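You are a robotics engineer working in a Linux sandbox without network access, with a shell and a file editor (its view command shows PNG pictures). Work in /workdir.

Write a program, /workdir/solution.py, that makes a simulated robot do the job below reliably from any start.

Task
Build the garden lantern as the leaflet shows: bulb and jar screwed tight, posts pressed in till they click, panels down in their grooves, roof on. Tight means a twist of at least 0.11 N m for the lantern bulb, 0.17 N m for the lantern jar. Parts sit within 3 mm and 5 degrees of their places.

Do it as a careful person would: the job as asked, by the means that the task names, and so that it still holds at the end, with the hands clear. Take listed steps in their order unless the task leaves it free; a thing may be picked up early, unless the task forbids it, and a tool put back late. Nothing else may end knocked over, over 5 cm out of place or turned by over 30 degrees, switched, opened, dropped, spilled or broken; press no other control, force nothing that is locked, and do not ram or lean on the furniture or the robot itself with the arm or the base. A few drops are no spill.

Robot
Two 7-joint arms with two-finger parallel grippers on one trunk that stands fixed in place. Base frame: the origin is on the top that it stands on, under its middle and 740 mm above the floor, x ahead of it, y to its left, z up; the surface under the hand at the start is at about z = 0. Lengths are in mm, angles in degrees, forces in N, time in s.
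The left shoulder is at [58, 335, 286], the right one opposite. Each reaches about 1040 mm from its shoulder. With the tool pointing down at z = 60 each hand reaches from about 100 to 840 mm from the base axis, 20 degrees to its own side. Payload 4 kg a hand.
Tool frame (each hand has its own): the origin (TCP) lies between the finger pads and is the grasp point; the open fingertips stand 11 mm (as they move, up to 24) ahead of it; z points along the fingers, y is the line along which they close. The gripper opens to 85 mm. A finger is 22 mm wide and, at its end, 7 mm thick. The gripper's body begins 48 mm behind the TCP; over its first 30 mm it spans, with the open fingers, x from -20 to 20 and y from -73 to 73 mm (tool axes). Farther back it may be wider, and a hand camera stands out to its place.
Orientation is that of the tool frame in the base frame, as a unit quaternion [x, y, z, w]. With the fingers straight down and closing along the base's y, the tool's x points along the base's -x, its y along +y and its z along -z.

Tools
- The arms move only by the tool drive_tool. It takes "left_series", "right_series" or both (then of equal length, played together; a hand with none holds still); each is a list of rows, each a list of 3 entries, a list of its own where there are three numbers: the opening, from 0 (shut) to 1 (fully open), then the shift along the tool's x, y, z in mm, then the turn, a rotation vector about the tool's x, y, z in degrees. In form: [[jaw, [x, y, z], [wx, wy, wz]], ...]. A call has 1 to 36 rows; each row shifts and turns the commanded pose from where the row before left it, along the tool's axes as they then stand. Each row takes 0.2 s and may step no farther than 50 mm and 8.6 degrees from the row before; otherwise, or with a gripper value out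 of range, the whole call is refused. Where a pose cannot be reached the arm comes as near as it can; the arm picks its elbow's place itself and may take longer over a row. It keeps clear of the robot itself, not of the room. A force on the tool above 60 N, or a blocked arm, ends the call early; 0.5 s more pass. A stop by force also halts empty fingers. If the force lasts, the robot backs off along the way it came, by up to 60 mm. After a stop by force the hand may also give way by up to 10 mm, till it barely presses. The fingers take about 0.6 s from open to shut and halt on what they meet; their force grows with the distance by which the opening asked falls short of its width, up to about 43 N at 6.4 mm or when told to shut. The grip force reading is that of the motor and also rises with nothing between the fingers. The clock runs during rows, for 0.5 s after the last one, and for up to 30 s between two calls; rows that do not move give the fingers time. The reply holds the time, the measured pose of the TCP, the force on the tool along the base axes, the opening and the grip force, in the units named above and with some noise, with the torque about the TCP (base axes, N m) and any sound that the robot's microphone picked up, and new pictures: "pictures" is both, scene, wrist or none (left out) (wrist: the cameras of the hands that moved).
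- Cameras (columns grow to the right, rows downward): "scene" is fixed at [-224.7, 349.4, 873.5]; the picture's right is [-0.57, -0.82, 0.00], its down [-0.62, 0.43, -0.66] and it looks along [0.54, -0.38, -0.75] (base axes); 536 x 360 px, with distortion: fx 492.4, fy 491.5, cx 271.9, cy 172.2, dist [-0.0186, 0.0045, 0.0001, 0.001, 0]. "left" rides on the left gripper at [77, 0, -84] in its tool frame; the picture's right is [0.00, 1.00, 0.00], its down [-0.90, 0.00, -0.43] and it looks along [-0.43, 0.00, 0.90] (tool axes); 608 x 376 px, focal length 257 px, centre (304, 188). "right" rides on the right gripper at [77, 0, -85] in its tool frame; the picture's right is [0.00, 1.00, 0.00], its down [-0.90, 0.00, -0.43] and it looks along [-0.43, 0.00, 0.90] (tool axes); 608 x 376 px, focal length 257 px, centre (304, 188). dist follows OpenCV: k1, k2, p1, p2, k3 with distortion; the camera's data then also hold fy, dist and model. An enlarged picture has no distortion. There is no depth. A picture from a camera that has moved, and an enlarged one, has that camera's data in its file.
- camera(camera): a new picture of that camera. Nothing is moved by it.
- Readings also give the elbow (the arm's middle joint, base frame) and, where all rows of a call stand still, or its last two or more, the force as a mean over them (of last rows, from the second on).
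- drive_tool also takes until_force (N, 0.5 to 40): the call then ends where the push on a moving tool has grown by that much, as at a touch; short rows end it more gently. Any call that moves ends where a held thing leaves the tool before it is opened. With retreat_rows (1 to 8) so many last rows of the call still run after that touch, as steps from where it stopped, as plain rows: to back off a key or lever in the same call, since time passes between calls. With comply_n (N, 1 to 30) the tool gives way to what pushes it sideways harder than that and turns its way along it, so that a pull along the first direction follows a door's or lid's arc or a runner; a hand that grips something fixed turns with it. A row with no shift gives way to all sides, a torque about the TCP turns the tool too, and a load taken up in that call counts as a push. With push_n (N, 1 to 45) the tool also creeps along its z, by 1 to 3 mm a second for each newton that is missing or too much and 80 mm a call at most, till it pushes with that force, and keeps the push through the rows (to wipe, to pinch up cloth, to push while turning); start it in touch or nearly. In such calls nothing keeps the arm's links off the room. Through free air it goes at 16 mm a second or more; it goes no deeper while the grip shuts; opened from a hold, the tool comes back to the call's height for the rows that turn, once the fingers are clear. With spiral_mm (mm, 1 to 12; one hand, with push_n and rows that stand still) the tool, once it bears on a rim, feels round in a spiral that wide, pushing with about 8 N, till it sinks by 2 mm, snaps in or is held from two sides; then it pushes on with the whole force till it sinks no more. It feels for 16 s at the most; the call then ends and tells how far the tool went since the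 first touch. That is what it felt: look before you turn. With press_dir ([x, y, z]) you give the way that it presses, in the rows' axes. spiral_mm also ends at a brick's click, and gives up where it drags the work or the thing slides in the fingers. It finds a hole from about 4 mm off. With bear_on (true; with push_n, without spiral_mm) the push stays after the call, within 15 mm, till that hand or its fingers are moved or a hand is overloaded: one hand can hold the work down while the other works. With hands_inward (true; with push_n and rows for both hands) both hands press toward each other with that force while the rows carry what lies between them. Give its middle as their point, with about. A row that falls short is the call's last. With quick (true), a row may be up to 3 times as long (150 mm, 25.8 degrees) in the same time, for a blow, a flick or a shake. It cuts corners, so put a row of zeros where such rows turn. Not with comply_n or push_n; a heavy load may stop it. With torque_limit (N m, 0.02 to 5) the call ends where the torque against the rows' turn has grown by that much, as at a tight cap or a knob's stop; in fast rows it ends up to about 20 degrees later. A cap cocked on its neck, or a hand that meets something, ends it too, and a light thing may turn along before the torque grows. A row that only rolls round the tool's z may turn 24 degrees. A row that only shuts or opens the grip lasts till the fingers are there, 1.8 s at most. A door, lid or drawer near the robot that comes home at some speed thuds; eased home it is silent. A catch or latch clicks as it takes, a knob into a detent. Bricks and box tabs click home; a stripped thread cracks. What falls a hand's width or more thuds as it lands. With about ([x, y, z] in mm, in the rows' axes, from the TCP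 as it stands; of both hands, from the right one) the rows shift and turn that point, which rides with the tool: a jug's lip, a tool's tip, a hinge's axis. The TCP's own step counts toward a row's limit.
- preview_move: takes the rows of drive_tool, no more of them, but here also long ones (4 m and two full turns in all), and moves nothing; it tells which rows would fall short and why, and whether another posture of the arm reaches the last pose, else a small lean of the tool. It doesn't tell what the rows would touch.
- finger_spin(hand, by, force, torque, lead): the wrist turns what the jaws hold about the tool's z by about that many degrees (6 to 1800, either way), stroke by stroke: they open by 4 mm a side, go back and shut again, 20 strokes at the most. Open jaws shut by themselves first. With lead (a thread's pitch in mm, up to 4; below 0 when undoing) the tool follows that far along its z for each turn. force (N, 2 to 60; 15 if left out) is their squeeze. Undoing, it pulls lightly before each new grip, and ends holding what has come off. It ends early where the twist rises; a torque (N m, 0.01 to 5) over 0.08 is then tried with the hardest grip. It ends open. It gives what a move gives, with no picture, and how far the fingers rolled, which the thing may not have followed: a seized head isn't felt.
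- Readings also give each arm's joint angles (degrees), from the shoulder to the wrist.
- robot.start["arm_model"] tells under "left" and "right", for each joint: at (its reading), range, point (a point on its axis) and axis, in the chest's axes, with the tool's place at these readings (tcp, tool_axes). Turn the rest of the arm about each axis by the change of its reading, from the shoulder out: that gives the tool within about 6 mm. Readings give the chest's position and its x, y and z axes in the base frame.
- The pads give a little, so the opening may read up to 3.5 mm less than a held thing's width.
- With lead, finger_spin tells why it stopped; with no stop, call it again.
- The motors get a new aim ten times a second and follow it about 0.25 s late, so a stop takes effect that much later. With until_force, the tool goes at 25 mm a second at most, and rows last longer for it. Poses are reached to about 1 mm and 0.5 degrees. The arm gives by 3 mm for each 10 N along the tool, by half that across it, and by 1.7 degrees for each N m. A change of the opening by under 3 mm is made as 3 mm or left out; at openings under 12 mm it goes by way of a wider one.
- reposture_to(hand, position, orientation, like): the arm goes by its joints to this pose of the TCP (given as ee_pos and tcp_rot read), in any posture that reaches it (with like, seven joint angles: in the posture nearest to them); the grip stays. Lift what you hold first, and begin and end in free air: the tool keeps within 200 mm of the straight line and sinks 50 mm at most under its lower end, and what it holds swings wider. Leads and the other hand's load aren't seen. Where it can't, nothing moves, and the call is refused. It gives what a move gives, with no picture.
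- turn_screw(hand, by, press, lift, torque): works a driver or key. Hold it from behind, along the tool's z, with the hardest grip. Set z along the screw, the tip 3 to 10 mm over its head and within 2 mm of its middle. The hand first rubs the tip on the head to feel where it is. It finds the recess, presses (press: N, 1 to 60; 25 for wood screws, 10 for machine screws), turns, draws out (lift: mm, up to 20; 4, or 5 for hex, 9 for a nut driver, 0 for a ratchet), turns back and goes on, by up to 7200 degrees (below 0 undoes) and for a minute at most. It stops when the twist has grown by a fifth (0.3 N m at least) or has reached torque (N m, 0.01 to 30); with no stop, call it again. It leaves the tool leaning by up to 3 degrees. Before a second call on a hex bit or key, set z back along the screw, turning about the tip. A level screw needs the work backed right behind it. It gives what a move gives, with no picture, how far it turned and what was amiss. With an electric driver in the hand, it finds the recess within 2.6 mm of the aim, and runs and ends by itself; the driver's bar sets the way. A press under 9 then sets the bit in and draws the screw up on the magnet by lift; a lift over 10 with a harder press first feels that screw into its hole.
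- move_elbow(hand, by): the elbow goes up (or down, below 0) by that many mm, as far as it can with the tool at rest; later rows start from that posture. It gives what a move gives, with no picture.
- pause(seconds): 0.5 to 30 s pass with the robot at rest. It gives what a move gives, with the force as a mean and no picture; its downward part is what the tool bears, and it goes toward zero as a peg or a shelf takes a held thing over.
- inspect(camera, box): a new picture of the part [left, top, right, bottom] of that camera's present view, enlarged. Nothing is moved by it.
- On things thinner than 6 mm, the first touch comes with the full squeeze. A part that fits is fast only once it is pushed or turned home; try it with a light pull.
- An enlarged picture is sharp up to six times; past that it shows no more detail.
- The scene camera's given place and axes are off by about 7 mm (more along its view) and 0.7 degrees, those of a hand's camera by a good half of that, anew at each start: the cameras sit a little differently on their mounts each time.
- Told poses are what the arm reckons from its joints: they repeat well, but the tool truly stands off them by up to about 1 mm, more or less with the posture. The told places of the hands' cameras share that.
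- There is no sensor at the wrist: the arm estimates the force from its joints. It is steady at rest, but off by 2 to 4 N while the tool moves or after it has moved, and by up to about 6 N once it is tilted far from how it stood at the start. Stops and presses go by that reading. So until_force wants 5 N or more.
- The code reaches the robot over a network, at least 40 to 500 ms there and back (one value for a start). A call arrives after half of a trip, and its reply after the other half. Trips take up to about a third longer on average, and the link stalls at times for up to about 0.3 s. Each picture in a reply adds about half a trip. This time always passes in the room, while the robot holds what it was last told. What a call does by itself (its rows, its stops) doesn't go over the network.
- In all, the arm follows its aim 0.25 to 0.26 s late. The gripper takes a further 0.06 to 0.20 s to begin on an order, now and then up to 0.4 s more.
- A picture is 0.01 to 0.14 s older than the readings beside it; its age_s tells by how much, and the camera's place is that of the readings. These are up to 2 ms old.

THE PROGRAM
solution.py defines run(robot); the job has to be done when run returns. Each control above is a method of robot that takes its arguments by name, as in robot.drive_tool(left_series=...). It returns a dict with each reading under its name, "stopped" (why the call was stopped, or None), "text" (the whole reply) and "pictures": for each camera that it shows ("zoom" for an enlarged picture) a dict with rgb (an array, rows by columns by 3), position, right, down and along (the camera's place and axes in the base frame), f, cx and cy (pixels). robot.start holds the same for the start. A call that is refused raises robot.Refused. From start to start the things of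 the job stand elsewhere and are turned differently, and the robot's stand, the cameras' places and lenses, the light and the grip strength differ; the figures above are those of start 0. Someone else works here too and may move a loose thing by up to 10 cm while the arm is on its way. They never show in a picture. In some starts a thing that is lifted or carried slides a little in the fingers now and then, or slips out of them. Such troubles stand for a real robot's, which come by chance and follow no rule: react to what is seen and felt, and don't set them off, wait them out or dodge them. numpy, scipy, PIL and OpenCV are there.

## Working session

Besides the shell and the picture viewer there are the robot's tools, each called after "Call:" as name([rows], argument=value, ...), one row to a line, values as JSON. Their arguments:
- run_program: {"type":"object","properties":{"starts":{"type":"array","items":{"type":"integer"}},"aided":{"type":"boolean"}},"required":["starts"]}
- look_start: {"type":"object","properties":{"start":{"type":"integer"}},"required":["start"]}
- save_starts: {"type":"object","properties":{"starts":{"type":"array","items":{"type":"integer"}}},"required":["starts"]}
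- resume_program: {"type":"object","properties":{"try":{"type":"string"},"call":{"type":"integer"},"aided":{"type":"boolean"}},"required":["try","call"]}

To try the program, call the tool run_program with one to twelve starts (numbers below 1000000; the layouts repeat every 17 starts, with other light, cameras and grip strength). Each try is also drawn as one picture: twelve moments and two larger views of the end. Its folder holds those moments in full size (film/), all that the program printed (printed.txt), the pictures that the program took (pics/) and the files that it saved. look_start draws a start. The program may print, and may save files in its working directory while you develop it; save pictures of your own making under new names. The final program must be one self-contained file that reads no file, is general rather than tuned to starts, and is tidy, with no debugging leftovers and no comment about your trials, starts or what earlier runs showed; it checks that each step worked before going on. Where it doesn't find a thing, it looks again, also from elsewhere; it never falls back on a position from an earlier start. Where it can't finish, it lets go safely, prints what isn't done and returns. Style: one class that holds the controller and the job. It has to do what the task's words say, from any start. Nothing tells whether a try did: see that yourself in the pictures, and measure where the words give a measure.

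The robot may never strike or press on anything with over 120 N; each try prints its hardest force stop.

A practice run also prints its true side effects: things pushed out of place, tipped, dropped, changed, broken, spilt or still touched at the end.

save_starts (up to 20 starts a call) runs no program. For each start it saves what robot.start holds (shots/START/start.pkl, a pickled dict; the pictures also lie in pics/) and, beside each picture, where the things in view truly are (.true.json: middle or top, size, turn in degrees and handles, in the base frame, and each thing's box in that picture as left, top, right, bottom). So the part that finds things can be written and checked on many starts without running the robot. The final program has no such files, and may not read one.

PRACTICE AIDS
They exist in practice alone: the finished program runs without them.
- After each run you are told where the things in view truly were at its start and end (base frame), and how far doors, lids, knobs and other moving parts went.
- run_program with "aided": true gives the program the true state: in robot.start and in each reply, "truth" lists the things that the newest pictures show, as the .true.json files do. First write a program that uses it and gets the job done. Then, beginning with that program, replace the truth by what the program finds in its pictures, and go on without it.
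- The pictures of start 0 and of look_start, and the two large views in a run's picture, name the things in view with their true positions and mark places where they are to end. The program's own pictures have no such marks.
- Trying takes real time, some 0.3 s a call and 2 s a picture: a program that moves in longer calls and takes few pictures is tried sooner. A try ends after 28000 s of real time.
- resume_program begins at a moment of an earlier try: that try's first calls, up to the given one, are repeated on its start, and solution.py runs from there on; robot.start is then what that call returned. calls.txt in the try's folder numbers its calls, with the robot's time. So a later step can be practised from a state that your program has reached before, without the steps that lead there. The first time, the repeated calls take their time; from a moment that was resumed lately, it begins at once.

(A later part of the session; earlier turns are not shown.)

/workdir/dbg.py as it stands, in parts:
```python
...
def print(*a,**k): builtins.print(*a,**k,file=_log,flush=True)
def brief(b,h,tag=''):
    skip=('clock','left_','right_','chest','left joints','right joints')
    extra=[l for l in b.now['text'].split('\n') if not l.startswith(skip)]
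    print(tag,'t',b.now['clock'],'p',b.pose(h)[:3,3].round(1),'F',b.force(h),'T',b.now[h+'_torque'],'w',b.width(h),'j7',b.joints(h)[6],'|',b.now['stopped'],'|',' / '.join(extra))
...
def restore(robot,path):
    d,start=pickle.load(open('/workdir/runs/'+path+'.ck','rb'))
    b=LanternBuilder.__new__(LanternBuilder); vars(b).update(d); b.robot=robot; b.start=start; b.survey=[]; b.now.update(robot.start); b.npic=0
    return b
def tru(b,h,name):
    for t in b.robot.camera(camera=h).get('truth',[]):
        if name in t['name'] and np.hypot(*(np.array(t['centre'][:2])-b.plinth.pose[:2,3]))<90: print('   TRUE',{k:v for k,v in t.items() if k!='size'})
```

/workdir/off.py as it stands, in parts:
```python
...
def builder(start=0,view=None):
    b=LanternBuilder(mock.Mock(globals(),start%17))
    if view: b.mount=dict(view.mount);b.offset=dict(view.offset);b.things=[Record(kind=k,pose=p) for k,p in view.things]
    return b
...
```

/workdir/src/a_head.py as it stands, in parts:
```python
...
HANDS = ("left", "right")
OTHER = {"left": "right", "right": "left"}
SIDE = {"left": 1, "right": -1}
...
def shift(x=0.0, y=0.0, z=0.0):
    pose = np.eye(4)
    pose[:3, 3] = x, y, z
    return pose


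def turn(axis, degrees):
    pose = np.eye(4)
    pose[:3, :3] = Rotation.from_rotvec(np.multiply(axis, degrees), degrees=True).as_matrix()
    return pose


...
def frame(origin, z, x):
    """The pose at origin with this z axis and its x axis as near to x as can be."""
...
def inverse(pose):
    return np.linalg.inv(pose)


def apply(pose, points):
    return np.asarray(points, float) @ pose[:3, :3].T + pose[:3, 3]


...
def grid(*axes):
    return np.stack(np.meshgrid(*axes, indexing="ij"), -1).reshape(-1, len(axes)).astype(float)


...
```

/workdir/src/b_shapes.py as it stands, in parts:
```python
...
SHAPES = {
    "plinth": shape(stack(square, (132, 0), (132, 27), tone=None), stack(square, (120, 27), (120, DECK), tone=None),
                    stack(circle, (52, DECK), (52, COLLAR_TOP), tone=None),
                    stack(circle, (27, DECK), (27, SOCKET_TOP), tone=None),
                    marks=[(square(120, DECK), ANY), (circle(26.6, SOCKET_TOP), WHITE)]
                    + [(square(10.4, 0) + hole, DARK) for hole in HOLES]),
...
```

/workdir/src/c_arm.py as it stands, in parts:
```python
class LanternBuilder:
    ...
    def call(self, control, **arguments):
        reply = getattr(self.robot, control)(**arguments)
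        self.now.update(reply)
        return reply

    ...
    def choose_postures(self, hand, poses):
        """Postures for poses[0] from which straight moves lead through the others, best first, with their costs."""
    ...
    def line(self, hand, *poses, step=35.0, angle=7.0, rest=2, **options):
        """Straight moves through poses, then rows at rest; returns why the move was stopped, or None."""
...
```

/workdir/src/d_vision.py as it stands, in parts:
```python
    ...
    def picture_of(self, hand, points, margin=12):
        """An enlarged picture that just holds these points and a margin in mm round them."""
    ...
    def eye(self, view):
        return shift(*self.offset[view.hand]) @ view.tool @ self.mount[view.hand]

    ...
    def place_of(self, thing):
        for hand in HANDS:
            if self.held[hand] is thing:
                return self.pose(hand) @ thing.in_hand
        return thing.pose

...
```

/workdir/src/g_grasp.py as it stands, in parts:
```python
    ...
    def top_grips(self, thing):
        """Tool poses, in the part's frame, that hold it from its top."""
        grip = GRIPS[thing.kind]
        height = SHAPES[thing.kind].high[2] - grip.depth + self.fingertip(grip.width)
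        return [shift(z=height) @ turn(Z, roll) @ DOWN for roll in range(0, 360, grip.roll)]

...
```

```bash
cd /workdir && cat src/f_look.py src/g_grasp.py dbg.py e5.py build.sh
```

```text
    # ---------------------------------------------------------------- looking round

    def travel_to_best(self, hand, options):
        """Travels to the first pose of the cheapest option (cost, poses, ...) that can be reached, and returns it."""
        rated = []
        for option in sorted(options, key=lambda each: each[0]):
            if len(rated) > 2 and option[0] > min(cost for cost, _ in rated):
                break
            costs = self.choose_postures(hand, option[1])[1]
            if len(costs):
                rated.append((option[0] + costs[0], option))
        for _, option in sorted(rated, key=lambda each: each[0])[:5]:
            try:
                self.travel(hand, *option[1])
                return option
            except RuntimeError:
                continue
        raise RuntimeError(f"the {hand} hand reaches none of {len(options)} poses")

    def park(self, hand):
        """Takes a hand out of the other's way."""
        self.travel_to_best(hand, [(0, [shift(x, SIDE[hand] * y, 400) @ turn(Z, SIDE[hand] * yaw) @ DOWN])
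                                   for x, y in ((380, 420), (380, 380)) for yaw in (0, 90, 180, 270)])

    def scan(self, hand, places):
        """Wide pictures of the table from above these places."""
        views = []
        for x, y in places:
            try:
                self.travel(hand, shift(x, y, 380) @ turn(Y, 8 + 10 * (x < 270)) @ DOWN)
            except RuntimeError:
                continue
            views.append(self.picture(hand, [110, 0, 498, 240]))
        return views

    def view_from(self, hand, thing, bearings, slants, far=290, margin=15):
        """A picture of a thing from the handiest of these directions that shows it well."""
        form, options = SHAPES[thing.kind], []
        target = apply(thing.pose, Z * DECK if thing.kind == "plinth" else (form.low + form.high) / 2)
        balls = self.hand_balls(self.width(hand))
        for bearing, slant in grid(bearings, slants):
            for farther in (0, 60, 120):
                pose = self.viewpoint(target, far + farther, bearing, slant)
                if self.hand_clearance([pose], balls)[0] > 30:
                    view = Record(hand=hand, tool=pose, robot=np.zeros((0, 4)))
                    rays = apply(thing.pose, form.points) + 2 * Z - self.eye(view)[:3, 3]
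                    screened = self.hidden(thing, shift(z=-1e4), view, rays, np.full(len(rays), -1)).mean()
                    options.append((300 * screened + farther / 3, [pose]))
                    break
        self.travel_to_best(hand, options)
        return self.picture_of(hand, apply(thing.pose, form.points), margin)

    def calibrate_on(self, plinth, hand):
        """Calibrates a hand's camera on the plinth; returns where that hand takes the plinth to be."""
        fits = []
        for bearing, slants in ((0, (35, 28)), (90, (0, 5)), (180, (10, 15)), (260, (48, 40))):
            view = self.view_from(hand, plinth, SIDE[hand] * bearing + np.array([0, -20, 20]), slants)
            fits.append(self.fit(plinth, plinth.pose, [view], [6, 6, 5, 0.8, 0.8, 2]))
            print('cal', hand, P(fits[-1].pose), round(fits[-1].score, 2), self.joints(hand))  #DBG
        fits = [fit for fit in fits if fit.score > 0.6]
        if len(fits) < 3:
            raise RuntimeError("the plinth is not seen clearly")
        return self.calibrate(hand, fits)

    def look_round(self):
        """Surveys the table, calibrates both cameras and finds all things."""
        unseen, wall = Record(kind="unseen", pose=np.eye(4)), Record(kind="wall", pose=shift(570, -80))
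        self.things = [unseen, wall, Record(kind="mast", pose=np.eye(4))]
        for hand in HANDS:
            column = self.forward(hand, self.joints(hand)[None])[1][0, 0]
            self.things.append(Record(kind="foot", pose=shift(*column[:2])))
            self.line(hand, shift(z=380 - self.aim[hand][2, 3]) @ self.aim[hand], rest=0)
        self.park("left")
        for hand in ("right", "left"):
            self.survey += self.scan(hand, [(x, SIDE[hand] * y) for x, y in ((500, 90), (340, 60), (260, 130), (330, 340), (500, 350))])
        for kind in ("plinth", "leaflet"):
            if not self.find(kind, self.survey):
                raise RuntimeError(f"no {kind} is seen")
        self.things = [thing for thing in self.things if thing is not unseen]
        self.plinth = self.all_of("plinth")[0]
        leaflet = self.all_of("leaflet")[0]
        wall.pose = shift(*leaflet.pose[:2, 3])
        by_right = self.calibrate_on(self.plinth, "right")
        self.park("right")
        by_left = self.calibrate_on(self.plinth, "left")
        print('plinth', P(by_right), P(by_left))  #DBG
        self.plinth.pose = frame((by_right + by_left)[:3, 3] * [0.5, 0.5, 0], Z, (by_right + by_left)[:3, 0])
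        for hand, seen in (("right", by_right), ("left", by_left)):
            self.offset[hand] = apply(self.plinth.pose, Z * DECK) - apply(seen, Z * DECK)
            self.aim[hand] = shift(*self.offset[hand]) @ self.aim[hand]
        leaflet.pose = self.fit(leaflet, leaflet.pose, self.survey, RESTS["leaflet"][0].spread).pose
        self.find_parts()

    def find_parts(self):
        self.find("roof", self.survey)
        for board in self.find("board", self.survey, 2):
            options = [Record(kind=kind, pose=board.pose @ turn(Z, yaw)) for kind in SLOTS for yaw in (0, 180)]
            holder = max(options, key=lambda each: self.fit(each, each.pose, self.survey, [1, 1, 1, 0.1, 0.1, 0.3]).score)
            kind, slots = SLOTS[holder.kind]
            parts = [Record(kind=kind, pose=holder.pose @ slot, fitted=False) for slot in slots]
            self.things += [holder] + parts
            for part in parts:
                fit = self.fit(part, part.pose, self.survey, [2, 2, 0.5, 0.5, 0.5, 1])
                part.pose = fit.pose
                part.dbg = (1, round(fit.score, 2))  #DBG
                if fit.score < 0.45:
                    self.forget(part)
        for kind, count in COUNTS.items():
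            if len(self.all_of(kind)) < count:
                self.find(kind, self.survey, count - len(self.all_of(kind)))
        for thing in self.things: print('  ', thing.kind, P(thing.pose), getattr(thing, 'dbg', ''))  #DBG

    def forget(self, thing):
        self.things = [each for each in self.things if each is not thing]

    # ---------------------------------------------------------------- taking a part

    @staticmethod
    def is_upright(thing):
        return thing.pose[2, 2] > 0.85

    def spread_of(self, thing):
        return np.array(RESTS[thing.kind][0 if self.is_upright(thing) != (thing.kind == "jar") else -1].spread, float)

    def top_grips(self, thing):
        """Tool poses, in the part's frame, that hold it from its top."""
        grip = GRIPS[thing.kind]
        height = SHAPES[thing.kind].high[2] - grip.depth + self.fingertip(grip.width)
        return [shift(z=height) @ turn(Z, roll) @ DOWN for roll in range(0, 360, grip.roll)]

    def side_grips(self, thing):
        """Costs and tool poses, in the part's frame, that take it as it lies."""
        grip = GRIPS[thing.kind]
        down = -thing.pose[2, :3] * [1, 1, 0]
        if len(grip.leans) == 1:
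            down = max((X, -X, Y, -Y), key=lambda axis: axis @ down)
        return [(2 * abs(lean) + abs(rake) + 10 * number + 6 * short,
                 turn(Z, lean) @ frame(Z * along, down, Z * way) @ turn(Y, rake)
                 @ shift(z=grip.past - short - self.fingertip(grip.across)))
                for number, along in enumerate(grip.along) for lean in grip.leans for way in (1, -1)
                for rake in ((0, 20, -20) if grip.past > 10 else (0,)) for short in ((0, 4) if grip.past > 10 else (0,))]

    def grasp_options(self, thing):
        """Ways to take a part: (cost, [pose before it, grasp, lifted], grasp in the part's frame, opening, width)."""
        grip, options = GRIPS[thing.kind], []
        upright = self.is_upright(thing)
        width = grip.width if upright else grip.across
        for cost, grasp in [(0, each) for each in self.top_grips(thing)] if upright else self.side_grips(thing):
            pose = thing.pose @ grasp
            back = 22 + (grip.depth if upright else grip.past + min(width / 2, 26))
            poses = [pose @ shift(z=-back), pose, shift(z=60) @ pose]
            way = between(poses[0], pose, 12, 5) + between(pose, poses[2], 20, 5)
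            best = None
            for spare in (16, 7):
                opening = min(width + spare, FULL_OPEN)
                room = min(self.hand_clearance(way, self.hand_balls(opening), [thing]).min(),
                           self.hand_clearance([pose], self.hand_balls(width), [thing])[0])
                total = cost + 25 * max(0, 3 - room) + 2 * (16 - spare)
                if room > -1.5 and (best is None or total < best[0]):
                    best = total, poses, grasp, opening, width
            options += [best] if best else []
        return options

    def measure(self, hand, thing):
        """Measures a loose part from two sides; tells whether it is there."""
        spread = self.spread_of(thing)
        views = [self.view_from(hand, thing, range(0, 360, 45), (5,), margin=25)]
        views.append(self.view_from(hand, thing, range(0, 360, 45), (35,), margin=25))
        fit = self.fit_either_end(thing, thing.pose, views, spread * 1.5)
        print('measure', thing.kind, P(fit.pose), round(fit.score, 2))  #DBG
        if fit.score > 0.45:
            thing.pose = fit.pose
        return fit.score > 0.45

    def pick(self, hand, thing):
        """Takes a part and lifts it; tells whether that worked."""
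        _, _, grasp, opening, width = self.travel_to_best(hand, self.grasp_options(thing))
        view = self.picture_of(hand, apply(thing.pose, SHAPES[thing.kind].points))
        spread = np.where(np.abs(thing.pose[2, :3]) > 0.7, 0.3, 2), np.minimum(self.spread_of(thing)[3:], 2)
        fit = self.fit(thing, thing.pose, [view], np.concatenate(spread))
        print('pick', hand, thing.kind, P(fit.pose), round(fit.score, 2), 'moved', np.round(gap(fit.pose, thing.pose), 1), self.joints(hand))  #DBG
        thing.pose = fit.pose
        self.grip(hand, opening)
        self.line(hand, thing.pose @ grasp @ shift(z=-gap(self.aim[hand], thing.pose @ grasp)[0] + 10), rest=0)
        if self.line(hand, thing.pose @ grasp, step=5, until_force=12):
            print('pick stopped', self.now['stopped'])  #DBG
        found = self.grip(hand, 0)
        print('gripped', found, self.now[hand + '_finger_force'], self.force(hand))  #DBG
        thing.in_hand = inverse(self.pose(hand)) @ thing.pose
        self.held[hand] = thing
        self.line(hand, shift(z=60) @ self.aim[hand], step=10)
        print('lifted', self.width(hand), self.now['stopped'], self.force(hand))  #DBG
        return True

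    def hand_over(self, giver, thing):
        """Passes a part that was picked up lying to the other hand, which takes it from its top."""
        taker, grip = OTHER[giver], GRIPS[thing.kind]
        opening = grip.width + 14
        toward_giver = thing.in_hand[2, :3] * [1, 1, 0]
        rolls = [frame(self.top_grips(thing)[0][:3, 3], -Z, np.cross(toward_giver, Z * way)) for way in (1, -1)]
        options = []
        for x, z, slope, swing in grid((330,), (230, 300), (20, 45), (0, 30, -30)):
            up = turn(Z, swing)[:3, :3] @ turn(X, SIDE[giver] * (90 - slope))[:3, 2]
            pose = frame([x, SIDE[giver] * 60, z], up, -Z) @ inverse(frame([0, 0, 0], Z, toward_giver))
            giving = pose @ inverse(thing.in_hand)
            balls = np.vstack([self.hand_balls(self.width(giver)), self.load_balls(giver)])
            if self.hand_clearance([giving], balls)[0] > 30:
                options.append(((z - 230) / 3 + abs(swing) / 3, [giving]))
        self.travel_to_best(giver, options)
        pose = self.place_of(thing)
        self.grip(taker, FULL_OPEN)
        back = shift(z=-grip.depth - 45)
        grasp = self.travel_to_best(taker, [(0, [pose @ roll @ back, pose @ roll], roll) for roll in rolls])[2]
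        fit = self.measure_held(giver, thing)
        self.grip(taker, opening)
        goal = fit.pose @ grasp
        self.line(taker, goal @ shift(z=-grip.depth - 8), rest=0)
        if self.line(taker, goal, step=5, until_force=10):
            print('take stopped', self.now['stopped'])  #DBG
        print('taken', self.grip(taker, 0), self.force(taker), self.force(giver), self.joints(giver), self.joints(taker))  #DBG
        self.robot.camera(camera='scene'); self.picture_of(giver, apply(fit.pose, SHAPES[thing.kind].points))  #DBG
        thing.in_hand = inverse(grasp)
        self.held[giver], self.held[taker] = None, thing
        self.grip(giver, grip.across + 20)
        self.line(giver, self.aim[giver] @ shift(z=-70), step=15)

    def measure_held(self, hand, thing):
        """Measures with both cameras how a part sits in a hand."""
        pose = self.place_of(thing)
        views = [self.picture_of(each, apply(pose, SHAPES[thing.kind].points)) for each in HANDS]
        fit = self.fit(thing, pose, views, [3, 3, 3, 3, 3, 0.01 if thing.kind in ("bulb", "jar") else 2])
        change = inverse(pose) @ fit.pose  #DBG
        print('held', thing.kind, 'change', change[:3, 3].round(1), rotvec(change).round(1), round(fit.score, 2), 'v', views[0].n)  #DBG
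        thing.in_hand = inverse(self.pose(hand)) @ fit.pose
        return fit

    def watch(self, hand):
        """Sets a free hand where its camera has the lantern in view from the side."""
        target = apply(self.plinth.pose, Z * 120)
        poses = [(abs(turned) + abs(slant - 55) + (far - 400) / 2, [self.viewpoint(target, far, SIDE[hand] * -90 + turned, slant)])
                 for far, turned, slant in grid((400, 440), (0, -20, 20, -35, 35), (55, 45))]
        balls = self.hand_balls(FULL_OPEN)
        self.opening[hand] = FULL_OPEN
        self.travel_to_best(hand, [each for each in poses if self.hand_clearance(each[1], balls)[0] > 30])

    def hover(self, hand, thing, goals, height):
        """Brings a held part over the handiest of its like goals and measures it there; returns that goal."""
        ways = [(0, [shift(z=z) @ goal @ inverse(thing.in_hand) for z in (height + 25, 0, 70)], goal) for goal in goals]
        goal = self.travel_to_best(hand, ways)[2]
        self.measure_held(hand, thing)
        self.line(hand, shift(z=height + 4) @ goal @ inverse(thing.in_hand), step=10, angle=2)
        fit = self.measure_held(hand, thing)
        print('hover off', P(inverse(goal) @ fit.pose), self.joints(hand), self.now['clock'])  #DBG
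        return goal

import pickle,time
np.set_printoptions(suppress=True,precision=2,linewidth=170)
_pic=LanternBuilder.picture
def _picture(self,hand,box):
    v=_pic(self,hand,box); self.npic=getattr(self,'npic',0)+1
    d=dict(vars(v)); d['rgb']=v.rgb.round().astype(np.uint8)
    d.update(mount=dict(self.mount),offset=dict(self.offset),things=[(t.kind,self.place_of(t)) for t in self.things],clock=self.now['clock'])
    pickle.dump(d,open('v%03d.pkl'%self.npic,'wb')); v.n=self.npic
    return v
LanternBuilder.picture=_picture
def P(T): return '%s z%s x%s'%(T[:3,3].round(1),(T[:3,2]*57.3).round(1),round(float(np.degrees(np.arctan2(T[1,0],T[0,0]))),1))
def truth(b):
    out={}
    for c in('scene','left','right'):
        for t in b.robot.camera(camera=c)['truth']: out[(t['name'],tuple(t['centre']))]=t
    return list(out.values())
import builtins,os
_log=open('log.txt','a') if os.path.exists('printed.txt') else None
def print(*a,**k): builtins.print(*a,**k,file=_log,flush=True)
def brief(b,h,tag=''):
    skip=('clock','left_','right_','chest','left joints','right joints')
    extra=[l for l in b.now['text'].split('\n') if not l.startswith(skip)]
    print(tag,'t',b.now['clock'],'p',b.pose(h)[:3,3].round(1),'F',b.force(h),'T',b.now[h+'_torque'],'w',b.width(h),'j7',b.joints(h)[6],'|',b.now['stopped'],'|',' / '.join(extra))
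def save(b,name):
    d={k:v for k,v in vars(b).items() if k not in('robot','survey','dbg')}; d['now']={k:v for k,v in b.now.items() if k!='pictures'}
    pickle.dump((d,b.start),open(name+'.ck','wb')); print('CHECKPOINT',name,b.now['clock'])
def restore(robot,path):
    d,start=pickle.load(open('/workdir/runs/'+path+'.ck','rb'))
    b=LanternBuilder.__new__(LanternBuilder); vars(b).update(d); b.robot=robot; b.start=start; b.survey=[]; b.now.update(robot.start); b.npic=0
    return b
def tru(b,h,name):
    for t in b.robot.camera(camera=h).get('truth',[]):
        if name in t['name'] and np.hypot(*(np.array(t['centre'][:2])-b.plinth.pose[:2,3]))<90: print('   TRUE',{k:v for k,v in t.items() if k!='size'})
def run(robot):
    b=LanternBuilder(robot)
    b.look_round(); save(b,'looked')
    bulb=b.all_of('bulb')[0]
    b.measure('left',bulb); b.pick('left',bulb); b.hand_over('left',bulb); b.watch('left')
    goals=[b.plinth.pose@shift(z=SOCKET_TOP+12)@turn(Z,a) for a in range(0,360,45)]
    b.goal=b.hover('right',bulb,goals,19); tru(b,'left','bulb'); b.call('pause',seconds=.5); save(b,'bulbhover')
#!/bin/bash
# usage: build.sh tail.py  -> solution.py with debugging lines kept
cd /workdir; cat src/[a-y]_*.py "$@" > solution.py; python -m py_compile solution.py
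```

```bash
cd /workdir && cat mock.py mockjob.py pv.py off.py; nproc; free -g
```

```text
"""Kinematic stand-in for the robot, to catch plain errors and to test planning offline."""
import pickle,json,numpy as np,runpy,sys,os
def load_truth(s):
    d={}
    for k in (s,{14:31}.get(s,s)):
      for c in ['scene','left','right']:
        for t in json.load(open(f'/workdir/shots/{k}/pics/000_{c}.true.json'))['things']:
            if not any(o['name']==t['name'] and np.abs(np.subtract(o['centre'],t['centre'])).max()<5 for o in d.values()): d[len(d)]=t
    return list(d.values())
class Mock:
    class Refused(Exception):pass
    def __init__(s,G,start):
        s.G=G; s.start=pickle.load(open(f'/workdir/shots/{start}/start.pkl','rb')); s.truth=load_truth(start)
        s.k=G['LanternBuilder'](s); s.q={h:s.k.joints(h) for h in G['HANDS']}; s.w={h:85. for h in s.q}; s.t=0; s.calls=0
    def reply(s):
        r={'stopped':None,'clock':round(s.t,1),'text':'','truth':s.truth};s.calls+=1
        for h in s.q:
            T=s.k.forward(h,s.q[h][None])[0][0]
            r.update({h+'_ee_pos':T[:3,3].tolist(),h+'_tcp_rot':s.G['Rotation'].from_matrix(T[:3,:3]).as_quat().tolist(),h+'_joint angles':s.q[h].tolist(),h+'_grip_width':s.w[h],h+'_contact_force':[0,0,0]})
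        return r
    def drive_tool(s,**k):
        G=s.G
        for h in s.q:
            T=s.k.forward(h,s.q[h][None])[0][0]
            for j,d,w in k.get(h+'_series',[]):
                T=T@G['shift'](*d)@G['turn'](w,1); s.w[h]=j*85; s.t+=.2
                for _ in range(4): s.q[h]=s.k.step_toward(h,s.q[h][None],T)[0][0]
        s.t+=.6
        return s.reply()
    def reposture_to(s,hand,position,orientation,like): s.q[hand]=np.array(like); s.t+=3; return s.reply()
    def pause(s,seconds): return s.reply()
    def camera(s,camera): return {'truth':s.truth}
    def inspect(s,camera,box):
        C=s.k.forward(camera,s.q[camera][None])[0][0]@s.G['CAMERA'];z=608/(box[2]-box[0])
        return {'pictures':{'zoom':dict(rgb=np.random.randint(100,110,(376,608,3)).astype(np.uint8),position=C[:3,3],right=C[:3,0],down=C[:3,1],along=C[:3,2],f=257.4*z,cx=(304-box[0])*z,cy=(188-box[1])*z)}}
if __name__=='__main__':
    os.makedirs('/tmp/mock',exist_ok=True); os.chdir('/tmp/mock')
    G=runpy.run_path('/workdir/solution.py')
    for a in sys.argv[1:]: G['run'](Mock(G,int(a)))
"""Runs solution.py's planning on the mock robot with perception replaced by the truth."""
import runpy,sys,os,time,traceback,numpy as np,mock
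os.makedirs('/tmp/mock',exist_ok=True); os.chdir('/tmp/mock')
G={};exec(compile(open('/workdir/solution.py').read(),'/workdir/solution.py','exec'),G);globals().update({k:v for k,v in G.items() if not k.startswith('__')})
def true_pose(t):
    k=t['name'].split()[-1];c=t['centre'];y=t['yaw']
    if k in('plinth',):return shift(*c[:2])@turn(Z,y)
    if k in('board','leaflet'):return shift(*c[:2])@turn(Z,y+90)
    if t['tilt']>45:return shift(*c)@turn(Z,y+(90 if k=='bulb' else 90))@turn(Y,-t['tilt'])
    return shift(*c)@turn(Z,y)
def find(self,kind,views,count=1):
    out=[Record(kind=kind,pose=true_pose(t),fitted=False,name=t['name']) for t in self.robot.truth if t['name'].endswith(kind)];self.things+=out;return out
def fit(self,thing,guess,views,spread):
    s=.9
    if thing.kind in SLOTS: s=.9 if guess[0,0]>0 and (guess[1,3]>0)==(thing.kind=='racks') else .1
    return Record(pose=guess,score=s,seen=[])
L=LanternBuilder;L.find=find;L.fit=fit;L.calibrate=lambda self,h,f:f[0].pose
L.picture=lambda self,h,box:Record(n=0,**vars(G['_pic'](self,h,box)))
if __name__=='__main__':
  G['_log']=open('/tmp/mock/log.txt','w')
  for a in sys.argv[1:]:
    m=mock.Mock(G,int(a));t=time.time()
    try:run(m);r='ok'
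    except Exception as e:r=repr(e)+' '+' < '.join(f'{f.name}:{f.lineno}' for f in traceback.extract_tb(e.__traceback__)[:0:-1])
    sys.stdout.write(f'{a} {r} clock {m.t:.0f} calls {m.calls} cpu {time.time()-t:.0f}\n')
"""pv.py run cols n n n ... : montage of the program's saved views -> v/a.png"""
import sys,pickle,cv2,numpy as np
run,cols=sys.argv[1],int(sys.argv[2]);ims=[]
for a in sys.argv[3:]:
    r=run
    if '/' in a: r,a=a.split('/')
    rot=a.endswith('r');a=a.rstrip('r')
    d=pickle.load(open(f'runs/{r}/v{int(a):03d}.pkl','rb'));im=d['rgb'][...,::-1]
    im=(im[::-1,::-1] if rot else im).copy();cv2.putText(im,f"{r} {a} {d['hand']} t={d['clock']}",(4,14),0,.45,(0,255,255));ims.append(im)
while len(ims)%cols:ims.append(ims[0]*0)
cv2.imwrite('v/a.png',np.vstack([np.hstack(ims[i:i+cols]) for i in range(0,len(ims),cols)]))
"""Offline helpers: a builder on a mock robot with a run's saved views."""
import pickle,glob,time,numpy as np,cv2,mock
src=''.join(open(f).read() for f in sorted(glob.glob('/workdir/src/[a-y]_*.py')))
open('/tmp/lib.py','w').write(src); exec(compile(src,'/tmp/lib.py','exec'))
np.set_printoptions(suppress=True,precision=2,linewidth=170)
def P(T): return '%s z%s x%s'%(T[:3,3].round(1),(T[:3,2]*57.3).round(1),round(float(np.degrees(np.arctan2(T[1,0],T[0,0]))),1))
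def V(run,n):
    d=pickle.load(open(f'/workdir/runs/{run}/v{n:03d}.pkl','rb'));d['rgb']=d['rgb'].astype(np.float32);return Record(**d)
def builder(start=0,view=None):
    b=LanternBuilder(mock.Mock(globals(),start%17))
    if view: b.mount=dict(view.mount);b.offset=dict(view.offset);b.things=[Record(kind=k,pose=p) for k,p in view.things]
    return b
def draw(b,v,things=None,fit=None,gamma=1):
    im=(255*(v.rgb[...,::-1]/255)**gamma).astype(np.uint8).copy()
    for t in (b.things if things is None else things):
        if t.kind in('unseen','wall'):continue
        for p in b.outline(t,t.pose,v)[1]: cv2.circle(im,tuple((p*16).round().astype(int).tolist()),12,(0,0,255),-1,cv2.LINE_AA,4)
    return im
def show(ims,cols,f='/workdir/v/a.png'):
    ims=[np.dstack([i]*3) if i.ndim==2 else i for i in ims]
    while len(ims)%cols:ims.append(ims[0]*0)
    cv2.imwrite(f,np.vstack([np.hstack(ims[i:i+cols]) for i in range(0,len(ims),cols)]))
2
               total        used        free      shared  buff/cache   available
Mem:               3           0           3           0           0           3
Swap:              0           0           0
```

View /workdir/start0/pics/000_scene.png

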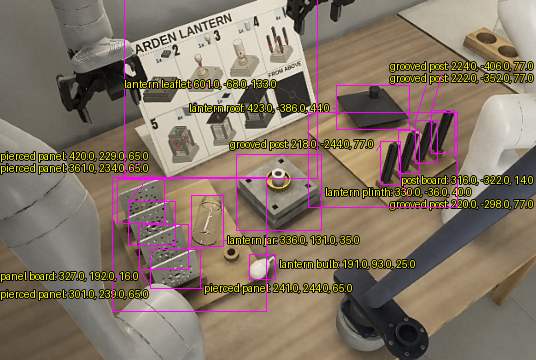

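```bash
cd /workdir && cat > t3.py <<'E'
from off import *
b=builder(0)
b.things=[Record(kind='mast',pose=np.eye(4)),Record(kind='leaflet',pose=shift(557,0)),Record(kind='wall',pose=shift(557,-70))]
for giver in ('left','right'):
 taker=OTHER[giver]
 for way in (1,-1):
  thing=Record(kind='bulb',pose=np.eye(4))
  thing.in_hand=inverse(frame(Z*8,X,Z*way)@shift(z=-12)); b.held={giver:thing,taker:None}
  tg=thing.in_hand[2,:3]*[1,1,0]
  rolls=[frame(b.top_grips(thing)[0][:3,3],-Z,np.cross(tg,Z*w)) for w in(1,-1)]
  q0={h:b.start[h+'_joint angles'] for h in HANDS}
  for x,y,z,slope,swing in grid((330,),(0,),(260,),(20,45),(0,30,-30)):
    for h in HANDS:b.now[h+'_joint angles']=q0[h]
    up=turn(Z,swing)[:3,:3]@turn(X,SIDE[giver]*(90-slope))[:3,2]
    pose=frame([x,SIDE[giver]*y,z],up,-Z)@inverse(frame([0,0,0],Z,tg))
    giving=pose@inverse(thing.in_hand)
    q,c=b.choose_postures(giver,[giving])
    if not len(q): print(giver,way,x,y,z,slope,swing,'none');continue
    b.now[giver+'_joint angles']=q[0]
    r=[b.choose_postures(taker,[pose@ro@shift(z=-77),pose@ro]) for ro in rolls]
    print(giver,way,x,y,z,slope,swing,int(c[0]),q[0].round(),[int(a[1][0]) if len(a[1]) else None for a in r])
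E
python t3.py
```

```text
left 1 330.0 0.0 260.0 20.0 0.0 32 [  3.  14. -45. 105.  -5.  50.  47.] [108, 110]
left 1 330.0 0.0 260.0 20.0 30.0 44 [ 10.   9. -43. 109.   5.  44.   6.] [65, 38]
left 1 330.0 0.0 260.0 20.0 -30.0 23 [  2.  22. -48.  97.  -3.  62.  74.] [None, None]
left 1 330.0 0.0 260.0 45.0 0.0 30 [-28.  16. -59. 123. -48.  36.  99.] [21, 47]
left 1 330.0 0.0 260.0 45.0 30.0 97 [-33.  -4. -68. 134. -78.  21.  93.] [12, 41]
left 1 330.0 0.0 260.0 45.0 -30.0 20 [-18.  33. -57. 104. -22.  56.  99.] [99, 121]
left -1 330.0 0.0 260.0 20.0 0.0 77 [ -16.   35.  -88.  105. -147.  -57.   10.] [108, 110]
left -1 330.0 0.0 260.0 20.0 30.0 14 [-14.  29. -88. 109.  41.  55. 152.] [65, 38]
left -1 330.0 0.0 260.0 20.0 -30.0 74 [ 16.  18. -28.  97. -13.  63. -97.] [None, None]
left -1 330.0 0.0 260.0 45.0 0.0 49 [-11.  11. -37. 123. 124. -42. 106.] [21, 47]
left -1 330.0 0.0 260.0 45.0 30.0 84 [-47.  14. -98. 134.  45.   5. 151.] [12, 41]
left -1 330.0 0.0 260.0 45.0 -30.0 56 [-15.  30. -51. 104. 154. -58. 103.] [99, 121]
right 1 330.0 0.0 260.0 20.0 0.0 34 [ -5.  18. -58. 105.   2.  50.  40.] [109, 123]
right 1 330.0 0.0 260.0 20.0 30.0 25 [ -5.  27. -62.  97.   6.  62.  65.] [None, None]
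right 1 330.0 0.0 260.0 20.0 -30.0 45 [  2.  11. -53. 109.  10.  44.   1.] [37, 65]
right 1 330.0 0.0 260.0 45.0 0.0 32 [-37.  24. -75. 123. -30.  28.  82.] [46, 65]
right 1 330.0 0.0 260.0 45.0 30.0 22 [-24.  40. -70. 104.  -9.  53.  87.] [119, 105]
right 1 330.0 0.0 260.0 45.0 -30.0 98 [-53.   9. -98. 134. -40.   5.  56.] [40, 69]
right -1 330.0 0.0 260.0 20.0 0.0 62 [  -1.   72. -124.  105.   69.   97.  156.] [109, 124]
right -1 330.0 0.0 260.0 20.0 30.0 74 [ 12.  19. -32.  97. -11.  63. -98.] [None, None]
right -1 330.0 0.0 260.0 20.0 -30.0 13 [-13.  35. -94. 109.  48.  60. 145.] [37, 65]
right -1 330.0 0.0 260.0 45.0 0.0 49 [-27.  15. -58. 123. 132. -36.  99.] [46, 65]
right -1 330.0 0.0 260.0 45.0 30.0 56 [-13.  29. -47. 104. 151. -59. 106.] [120, 105]
right -1 330.0 0.0 260.0 45.0 -30.0 81 [ -27.   45. -111.  134.   89.   48.  108.] [40, 69]
```

```bash
cd /workdir && python - <<'E'
s=open('src/g_grasp.py').read()
s=s.replace("grid((330,), (230, 300), (20, 45), (0, 30, -30))","grid((330,), (230, 280, 330), (25, 35), (20, 30))").replace("up = turn(Z, swing)[:3, :3]","up = turn(Z, SIDE[giver] * swing)[:3, :3]").replace("((z - 230) / 3 + abs(swing) / 3, [giving])","((z - 230) / 3, [giving])")
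open('src/g_grasp.py','w').write(s)
E
./build.sh dbg.py e5.py && python mockjob.py 0 1 2 3 5 6
```

```text
0 ok clock 112 calls 47 cpu 8
1 RuntimeError('the left hand reaches none of 0 poses') travel_to_best:786 < pick:945 < run:1061 clock 84 calls 32 cpu 4
2 RuntimeError('the left hand reaches none of 0 poses') travel_to_best:786 < pick:945 < run:1061 clock 88 calls 34 cpu 4
3 ok clock 128 calls 52 cpu 7
5 ok clock 108 calls 45 cpu 6
6 RuntimeError('the left hand reaches none of 0 poses') travel_to_best:786 < pick:945 < run:1061 clock 104 calls 39 cpu 4
```

Call:
run_program(starts=[0], aided=true)

```text
start 0: the program ran to its end; ended at 129 s after 77 calls; force stops 0; side effects: gl bulb is still touched; picture: runs/009_start0/film.png
truly, at the start (base frame, mm): lantern plinth middle [330.0, -36.0, 40.0], turned 95.0 degrees; pierced panel middle [241.0, 244.0, 65.0], turned -95.0 degrees; pierced panel middle [301.0, 239.0, 65.0], turned -95.0 degrees; pierced panel middle [361.0, 234.0, 65.0], turned -95.0 degrees; pierced panel middle [420.0, 229.0, 65.0], turned -95.0 degrees; lantern roof middle [423.0, -386.0, 44.0], turned -106.0 degrees; lantern bulb middle [191.0, 93.0, 25.0], turned -166.0 degrees; lantern jar middle [336.0, 131.0, 35.0], turned 51.0 degrees; grooved post middle [218.0, -244.0, 77.0], turned -88.0 degrees; grooved post middle [220.0, -298.0, 77.0], turned -88.0 degrees; grooved post middle [222.0, -352.0, 77.0], turned -88.0 degrees; grooved post middle [224.0, -406.0, 77.0], turned -88.0 degrees; lantern leaflet middle [601.0, -68.0, 133.0], turned -91.0 degrees; panel board middle [327.0, 192.0, 16.0], turned -95.0 degrees; post board middle [316.0, -322.0, 14.0], turned -88.0 degrees
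truly, at the end (base frame, mm): lantern plinth middle [330.0, -36.0, 40.0], turned 95.0 degrees; pierced panel middle [241.0, 244.0, 65.0], turned -95.0 degrees; pierced panel middle [301.0, 239.0, 65.0], turned -95.0 degrees; pierced panel middle [361.0, 234.0, 65.0], turned -95.0 degrees; pierced panel middle [420.0, 229.0, 65.0], turned -95.0 degrees; lantern roof middle [423.0, -386.0, 44.0], turned -106.0 degrees; lantern bulb middle [330.0, -35.0, 112.0], turned -169.0 degrees; lantern jar middle [336.0, 131.0, 35.0], turned 51.0 degrees; grooved post middle [218.0, -244.0, 77.0], turned -88.0 degrees; grooved post middle [220.0, -298.0, 77.0], turned -88.0 degrees; grooved post middle [222.0, -352.0, 77.0], turned -88.0 degrees; grooved post middle [224.0, -406.0, 77.0], turned -88.0 degrees; panel board middle [327.0, 192.0, 16.0], turned -95.0 degrees; lantern leaflet middle [601.0, -68.0, 133.0], turned -91.0 degrees; post board middle [316.0, -322.0, 14.0], turned -88.0 degrees
```

```bash
cd /workdir && cat runs/009_start0/log.txt; tail -3 runs/009_start0/calls.txt | cut -c1-200; ls runs/009_start0/ | tr '\n' ' '
```

```text
cal right [329.7 -34.3   2.5] z[ 0.2 -0.2 57.3] x4.7 0.94 [ -6.1  18.7 -82.6 118.4  41.5  55.1 102.3]
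cal right [331.9 -36.9   2.1] z[-0.5 -0.2 57.3] x4.5 0.93 [-13.5  21.9 -60.8 107.1  11.5  58.   59.5]
cal right [328.7 -37.4   2. ] z[-0.   0.  57.3] x4.6 0.93 [ 21.9  16.4 -35.7 103.3  10.2  63.4 -41. ]
cal right [328.9 -36.6   2.8] z[ 0.   0.1 57.3] x4.6 0.94 [ -2.7  21.  -22.1 106.8 -24.6  62.5 -65.3]
calib right [ 0.24 -2.76  1.75 -0.05 -0.29 -0.01] 0.103
cal left [326.2 -30.4  -5.3] z[ 0.2 -0.6 57.3] x4.6 0.93 [ 15.9  23.  -67.4 109.9  44.   59.1  97.2]
cal left [322.9 -40.2  -2. ] z[-0.   0.1 57.3] x4.4 0.92 [  3.3  24.1 -51.3 101.   11.7  58.5  53.2]
cal left [332.4 -42.1  -3.7] z[-0.   0.1 57.3] x4.5 0.92 [ 37.4  21.7 -25.6  94.2   9.9  66.4 -45.3]
cal left [333.9 -35.4  -5.5] z[-0.4 -0.2 57.3] x4.7 0.93 [ 11.6  22.5 -15.1 103.2 -28.1  60.7 -70.4]
calib left [-3.44  5.   -1.3  -0.29  0.02 -0.55] 0.148
plinth [329.7 -35.7  -0.6] z[-0.  -0.1 57.3] x4.5 [328.7 -36.    0. ] z[ 0.  -0.1 57.3] x5.0
   wall [605.2 -62.3   0. ] z[ 0.   0.  57.3] x0.0 
   mast [0. 0. 0.] z[ 0.   0.  57.3] x0.0 
   foot [ 60.1 330.    0. ] z[ 0.   0.  57.3] x0.0 
   foot [  60.1 -330.     0. ] z[ 0.   0.  57.3] x0.0 
   plinth [329.2 -35.8  -0. ] z[ 0.   0.  57.3] x4.7 (0.71, 0.48)
   leaflet [601.9 -66.9   2.6] z[ 0.7  0.2 57.3] x-1.1 (0.75, 0.47)
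   roof [ 422.  -386.1   45.6] z[ 4.5 -4.1 57. ] x73.5 (0.9, 0.63)
   board [327.  192.6  -0.2] z[ 0.  -0.2 57.3] x175.3 (0.65, 0.66)
   board [ 314.7 -321.3   -0.6] z[ 0.1  0.3 57.3] x1.8 (0.56, 0.67)
   racks [327.  192.6  -0.2] z[ 0.  -0.2 57.3] x-4.7 
   panel [240.7 243.4  66.8] z[-0.2  0.5 57.3] x85.3 (1, 0.87)
   panel [300.5 240.2  65.6] z[ 0.4 -0.2 57.3] x85.4 (1, 0.86)
   panel [360.6 234.4  65.9] z[-0.  -0.4 57.3] x85.9 (1, 0.72)
   panel [419.8 230.4  66.2] z[ 0.4 -0.5 57.3] x85.4 (1, 0.77)
   stands [ 314.7 -321.3   -0.6] z[ 0.1  0.3 57.3] x1.8 
   post [ 221.9 -406.5   75.5] z[ 0.6  1.  57.3] x4.3 (1, 0.84)
   post [ 220.  -351.8   75.1] z[ 0.3  0.3 57.3] x2.3 (1, 0.82)
   post [ 218.  -296.4   75.1] z[ 0.3 -0.6 57.3] x0.5 (1, 0.78)
   post [ 216.5 -241.4   75.9] z[ 0.1  0.3 57.3] x0.4 (1, 0.72)
   bulb [191.1  94.   24.8] z[-15.4  55.2   1.4] x-75.9 (0.78, 0.77)
   jar [336.5 131.3  34.6] z[-45.   35.5   0.4] x-39.2 (0.52, 0.67)
CHECKPOINT looked 67.9
measure bulb [190.4  93.6  24.7] z[-14.4  55.4  -0.6] x106.6 0.68
pick left bulb [190.6  93.8  25. ] z[-13.5  55.6   2.4] x-76.5 0.77 moved [0.3 3.2] [ 46.   34.7 -27.1 116.1  20.4  54.1 -11.3]
gripped 30.8 43.0 [ 0.6 -0.5  0. ]
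lifted 30.8 None [ 1.5  0.1 -2.6]
held bulb change [ 0.4 -0.3 -0.2] [ 1.7 -0.4  0. ] 0.65 v 22
taken 30.8 [3.8 1.7 3.6] [-1.7 -0.1  0.2] [-11.4 -11.6 -22.6 125.7 -55.5  52.7 -90.7] [   5.3   23.6  -14.   108.4  -64.8   73.3 -142.9]
held bulb change [ 0.7  0.8 -0.3] [-1.2 -2.1 -0. ] 0.67 v 25
held bulb change [-0.2  0.   0.1] [ 0.2  0.4 -0. ] 0.69 v 27
hover off [-0.6  0.1 22.6] z[ 0.3  0.2 57.3] x0.0 [ 35.4  25.1 -17.  111.6  11.8  42.8 -99.7] 127.3
   TRUE {'name': 'lantern bulb', 'centre': [330.0, -35.0, 112.0], 'yaw': -169.0, 'tilt': 1, 'foot_top_z': [81.0, 143.0]}
CHECKPOINT bulbhover 128.7
75 127.5 s inspect
76 127.6 s camera
77 128.7 s pause
bulbhover.ck calls.txt film film.png log.txt looked.ck pics printed.txt solution.py v001.pkl v002.pkl v003.pkl v004.pkl v005.pkl v006.pkl v007.pkl v008.pkl v009.pkl v010.pkl v011.pkl v012.pkl v013.pkl v014.pkl v015.pkl v016.pkl v017.pkl v018.pkl v019.pkl v020.pkl v021.pkl v022.pkl v023.pkl v024.pkl v025.pkl v026.pkl v027.pkl v028.pkl 
```

View /workdir/runs/009_start0/film.png

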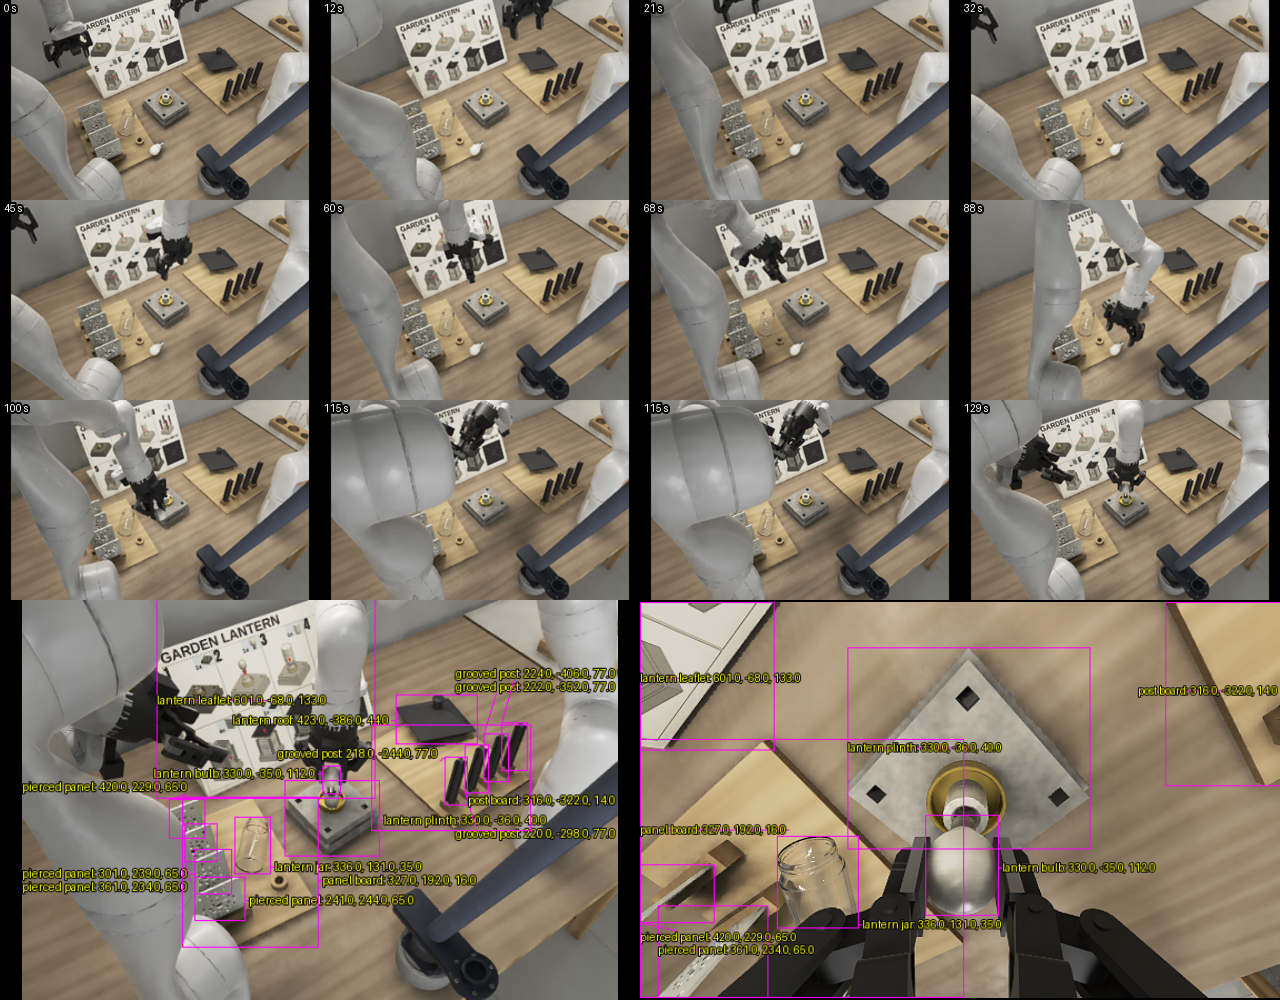

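```bash
cd /workdir && python pv.py 009_start0 2 22 23 27 28 && cat > e6.py <<'E'
def run(robot):
    b=restore(robot,'009_start0/bulbhover'); h='right'; bulb=b.held[h]
    goal=b.goal@inverse(bulb.in_hand)
    brief(b,h,'start')
    b.line(h,shift(z=21)@goal,step=3); brief(b,h,'above')
    b.line(h,shift(z=-6)@goal,step=1.5,until_force=6); brief(b,h,'down'); tru(b,'left','')
    b.picture_of('left',apply(b.place_of(bulb),SHAPES['bulb'].points))
    for i in range(4):
        b.call('finger_spin',hand=h,by=720,force=20,torque=0.16,lead=2.8); brief(b,h,'spin'); tru(b,'left','')
        b.picture_of('left',apply(b.place_of(bulb),SHAPES['bulb'].points))
E
./build.sh dbg.py e6.py
```

```text
(no output)
```

View /workdir/v/a.png

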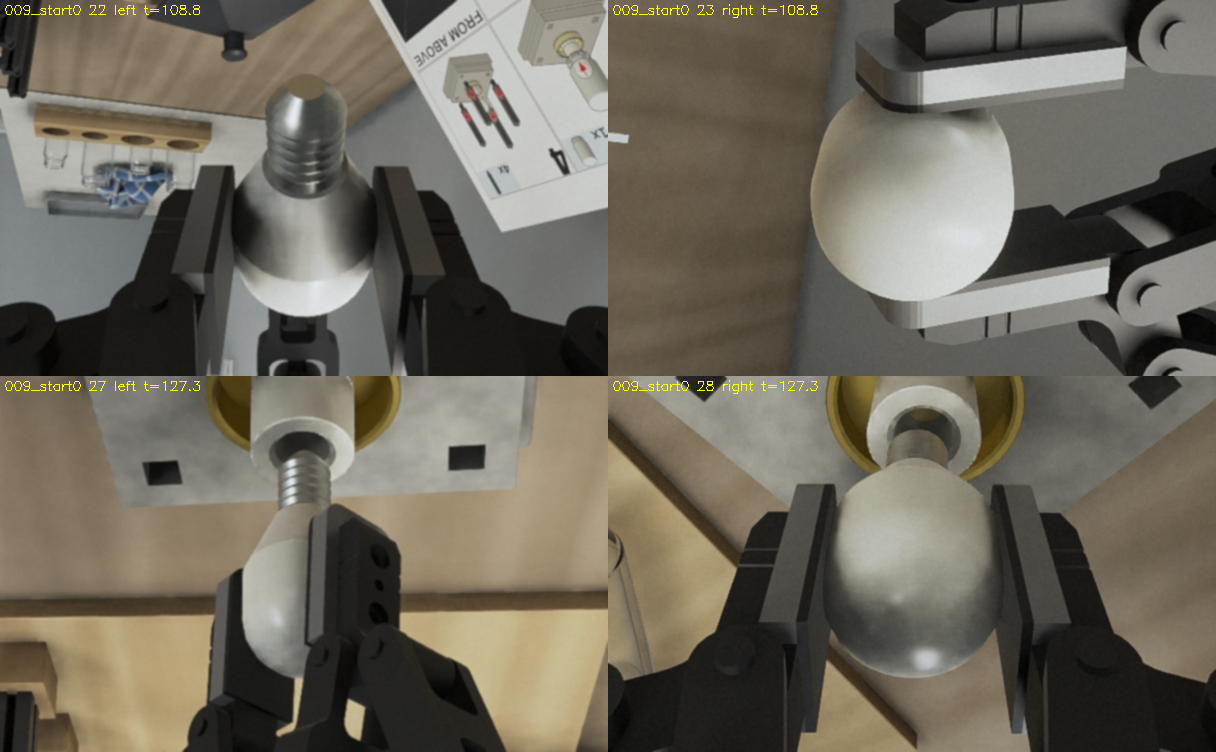

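Call:
resume_program(try="009_start0", call=77, aided=true)

```text
start 0: the program ran to its end; ended at 239 s after 16 calls; force stops 0; side effects: none; picture: runs/010_start0/film.png
truly, at the start (base frame, mm): lantern plinth middle [330.0, -36.0, 40.0], turned 95.0 degrees; pierced panel middle [241.0, 244.0, 65.0], turned -95.0 degrees; pierced panel middle [301.0, 239.0, 65.0], turned -95.0 degrees; pierced panel middle [361.0, 234.0, 65.0], turned -95.0 degrees; pierced panel middle [420.0, 229.0, 65.0], turned -95.0 degrees; lantern roof middle [423.0, -386.0, 44.0], turned -106.0 degrees; lantern bulb middle [191.0, 93.0, 25.0], turned -166.0 degrees; lantern jar middle [336.0, 131.0, 35.0], turned 51.0 degrees; grooved post middle [218.0, -244.0, 77.0], turned -88.0 degrees; grooved post middle [220.0, -298.0, 77.0], turned -88.0 degrees; grooved post middle [222.0, -352.0, 77.0], turned -88.0 degrees; grooved post middle [224.0, -406.0, 77.0], turned -88.0 degrees; lantern leaflet middle [601.0, -68.0, 133.0], turned -91.0 degrees; panel board middle [327.0, 192.0, 16.0], turned -95.0 degrees; post board middle [316.0, -322.0, 14.0], turned -88.0 degrees
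truly, at the end (base frame, mm): lantern plinth middle [329.0, -36.0, 40.0], turned 92.0 degrees; pierced panel middle [241.0, 244.0, 65.0], turned -95.0 degrees; pierced panel middle [301.0, 239.0, 65.0], turned -95.0 degrees; pierced panel middle [361.0, 234.0, 65.0], turned -95.0 degrees; pierced panel middle [420.0, 229.0, 65.0], turned -95.0 degrees; lantern roof middle [423.0, -386.0, 44.0], turned -106.0 degrees; lantern bulb middle [329.0, -36.0, 91.0], turned -169.0 degrees; lantern jar middle [336.0, 131.0, 35.0], turned 51.0 degrees; grooved post middle [218.0, -244.0, 77.0], turned -88.0 degrees; grooved post middle [220.0, -298.0, 77.0], turned -88.0 degrees; grooved post middle [222.0, -352.0, 77.0], turned -88.0 degrees; grooved post middle [224.0, -406.0, 77.0], turned -88.0 degrees; panel board middle [327.0, 192.0, 16.0], turned -95.0 degrees; lantern leaflet middle [601.0, -68.0, 133.0], turned -91.0 degrees; post board middle [316.0, -322.0, 14.0], turned -88.0 degrees
```

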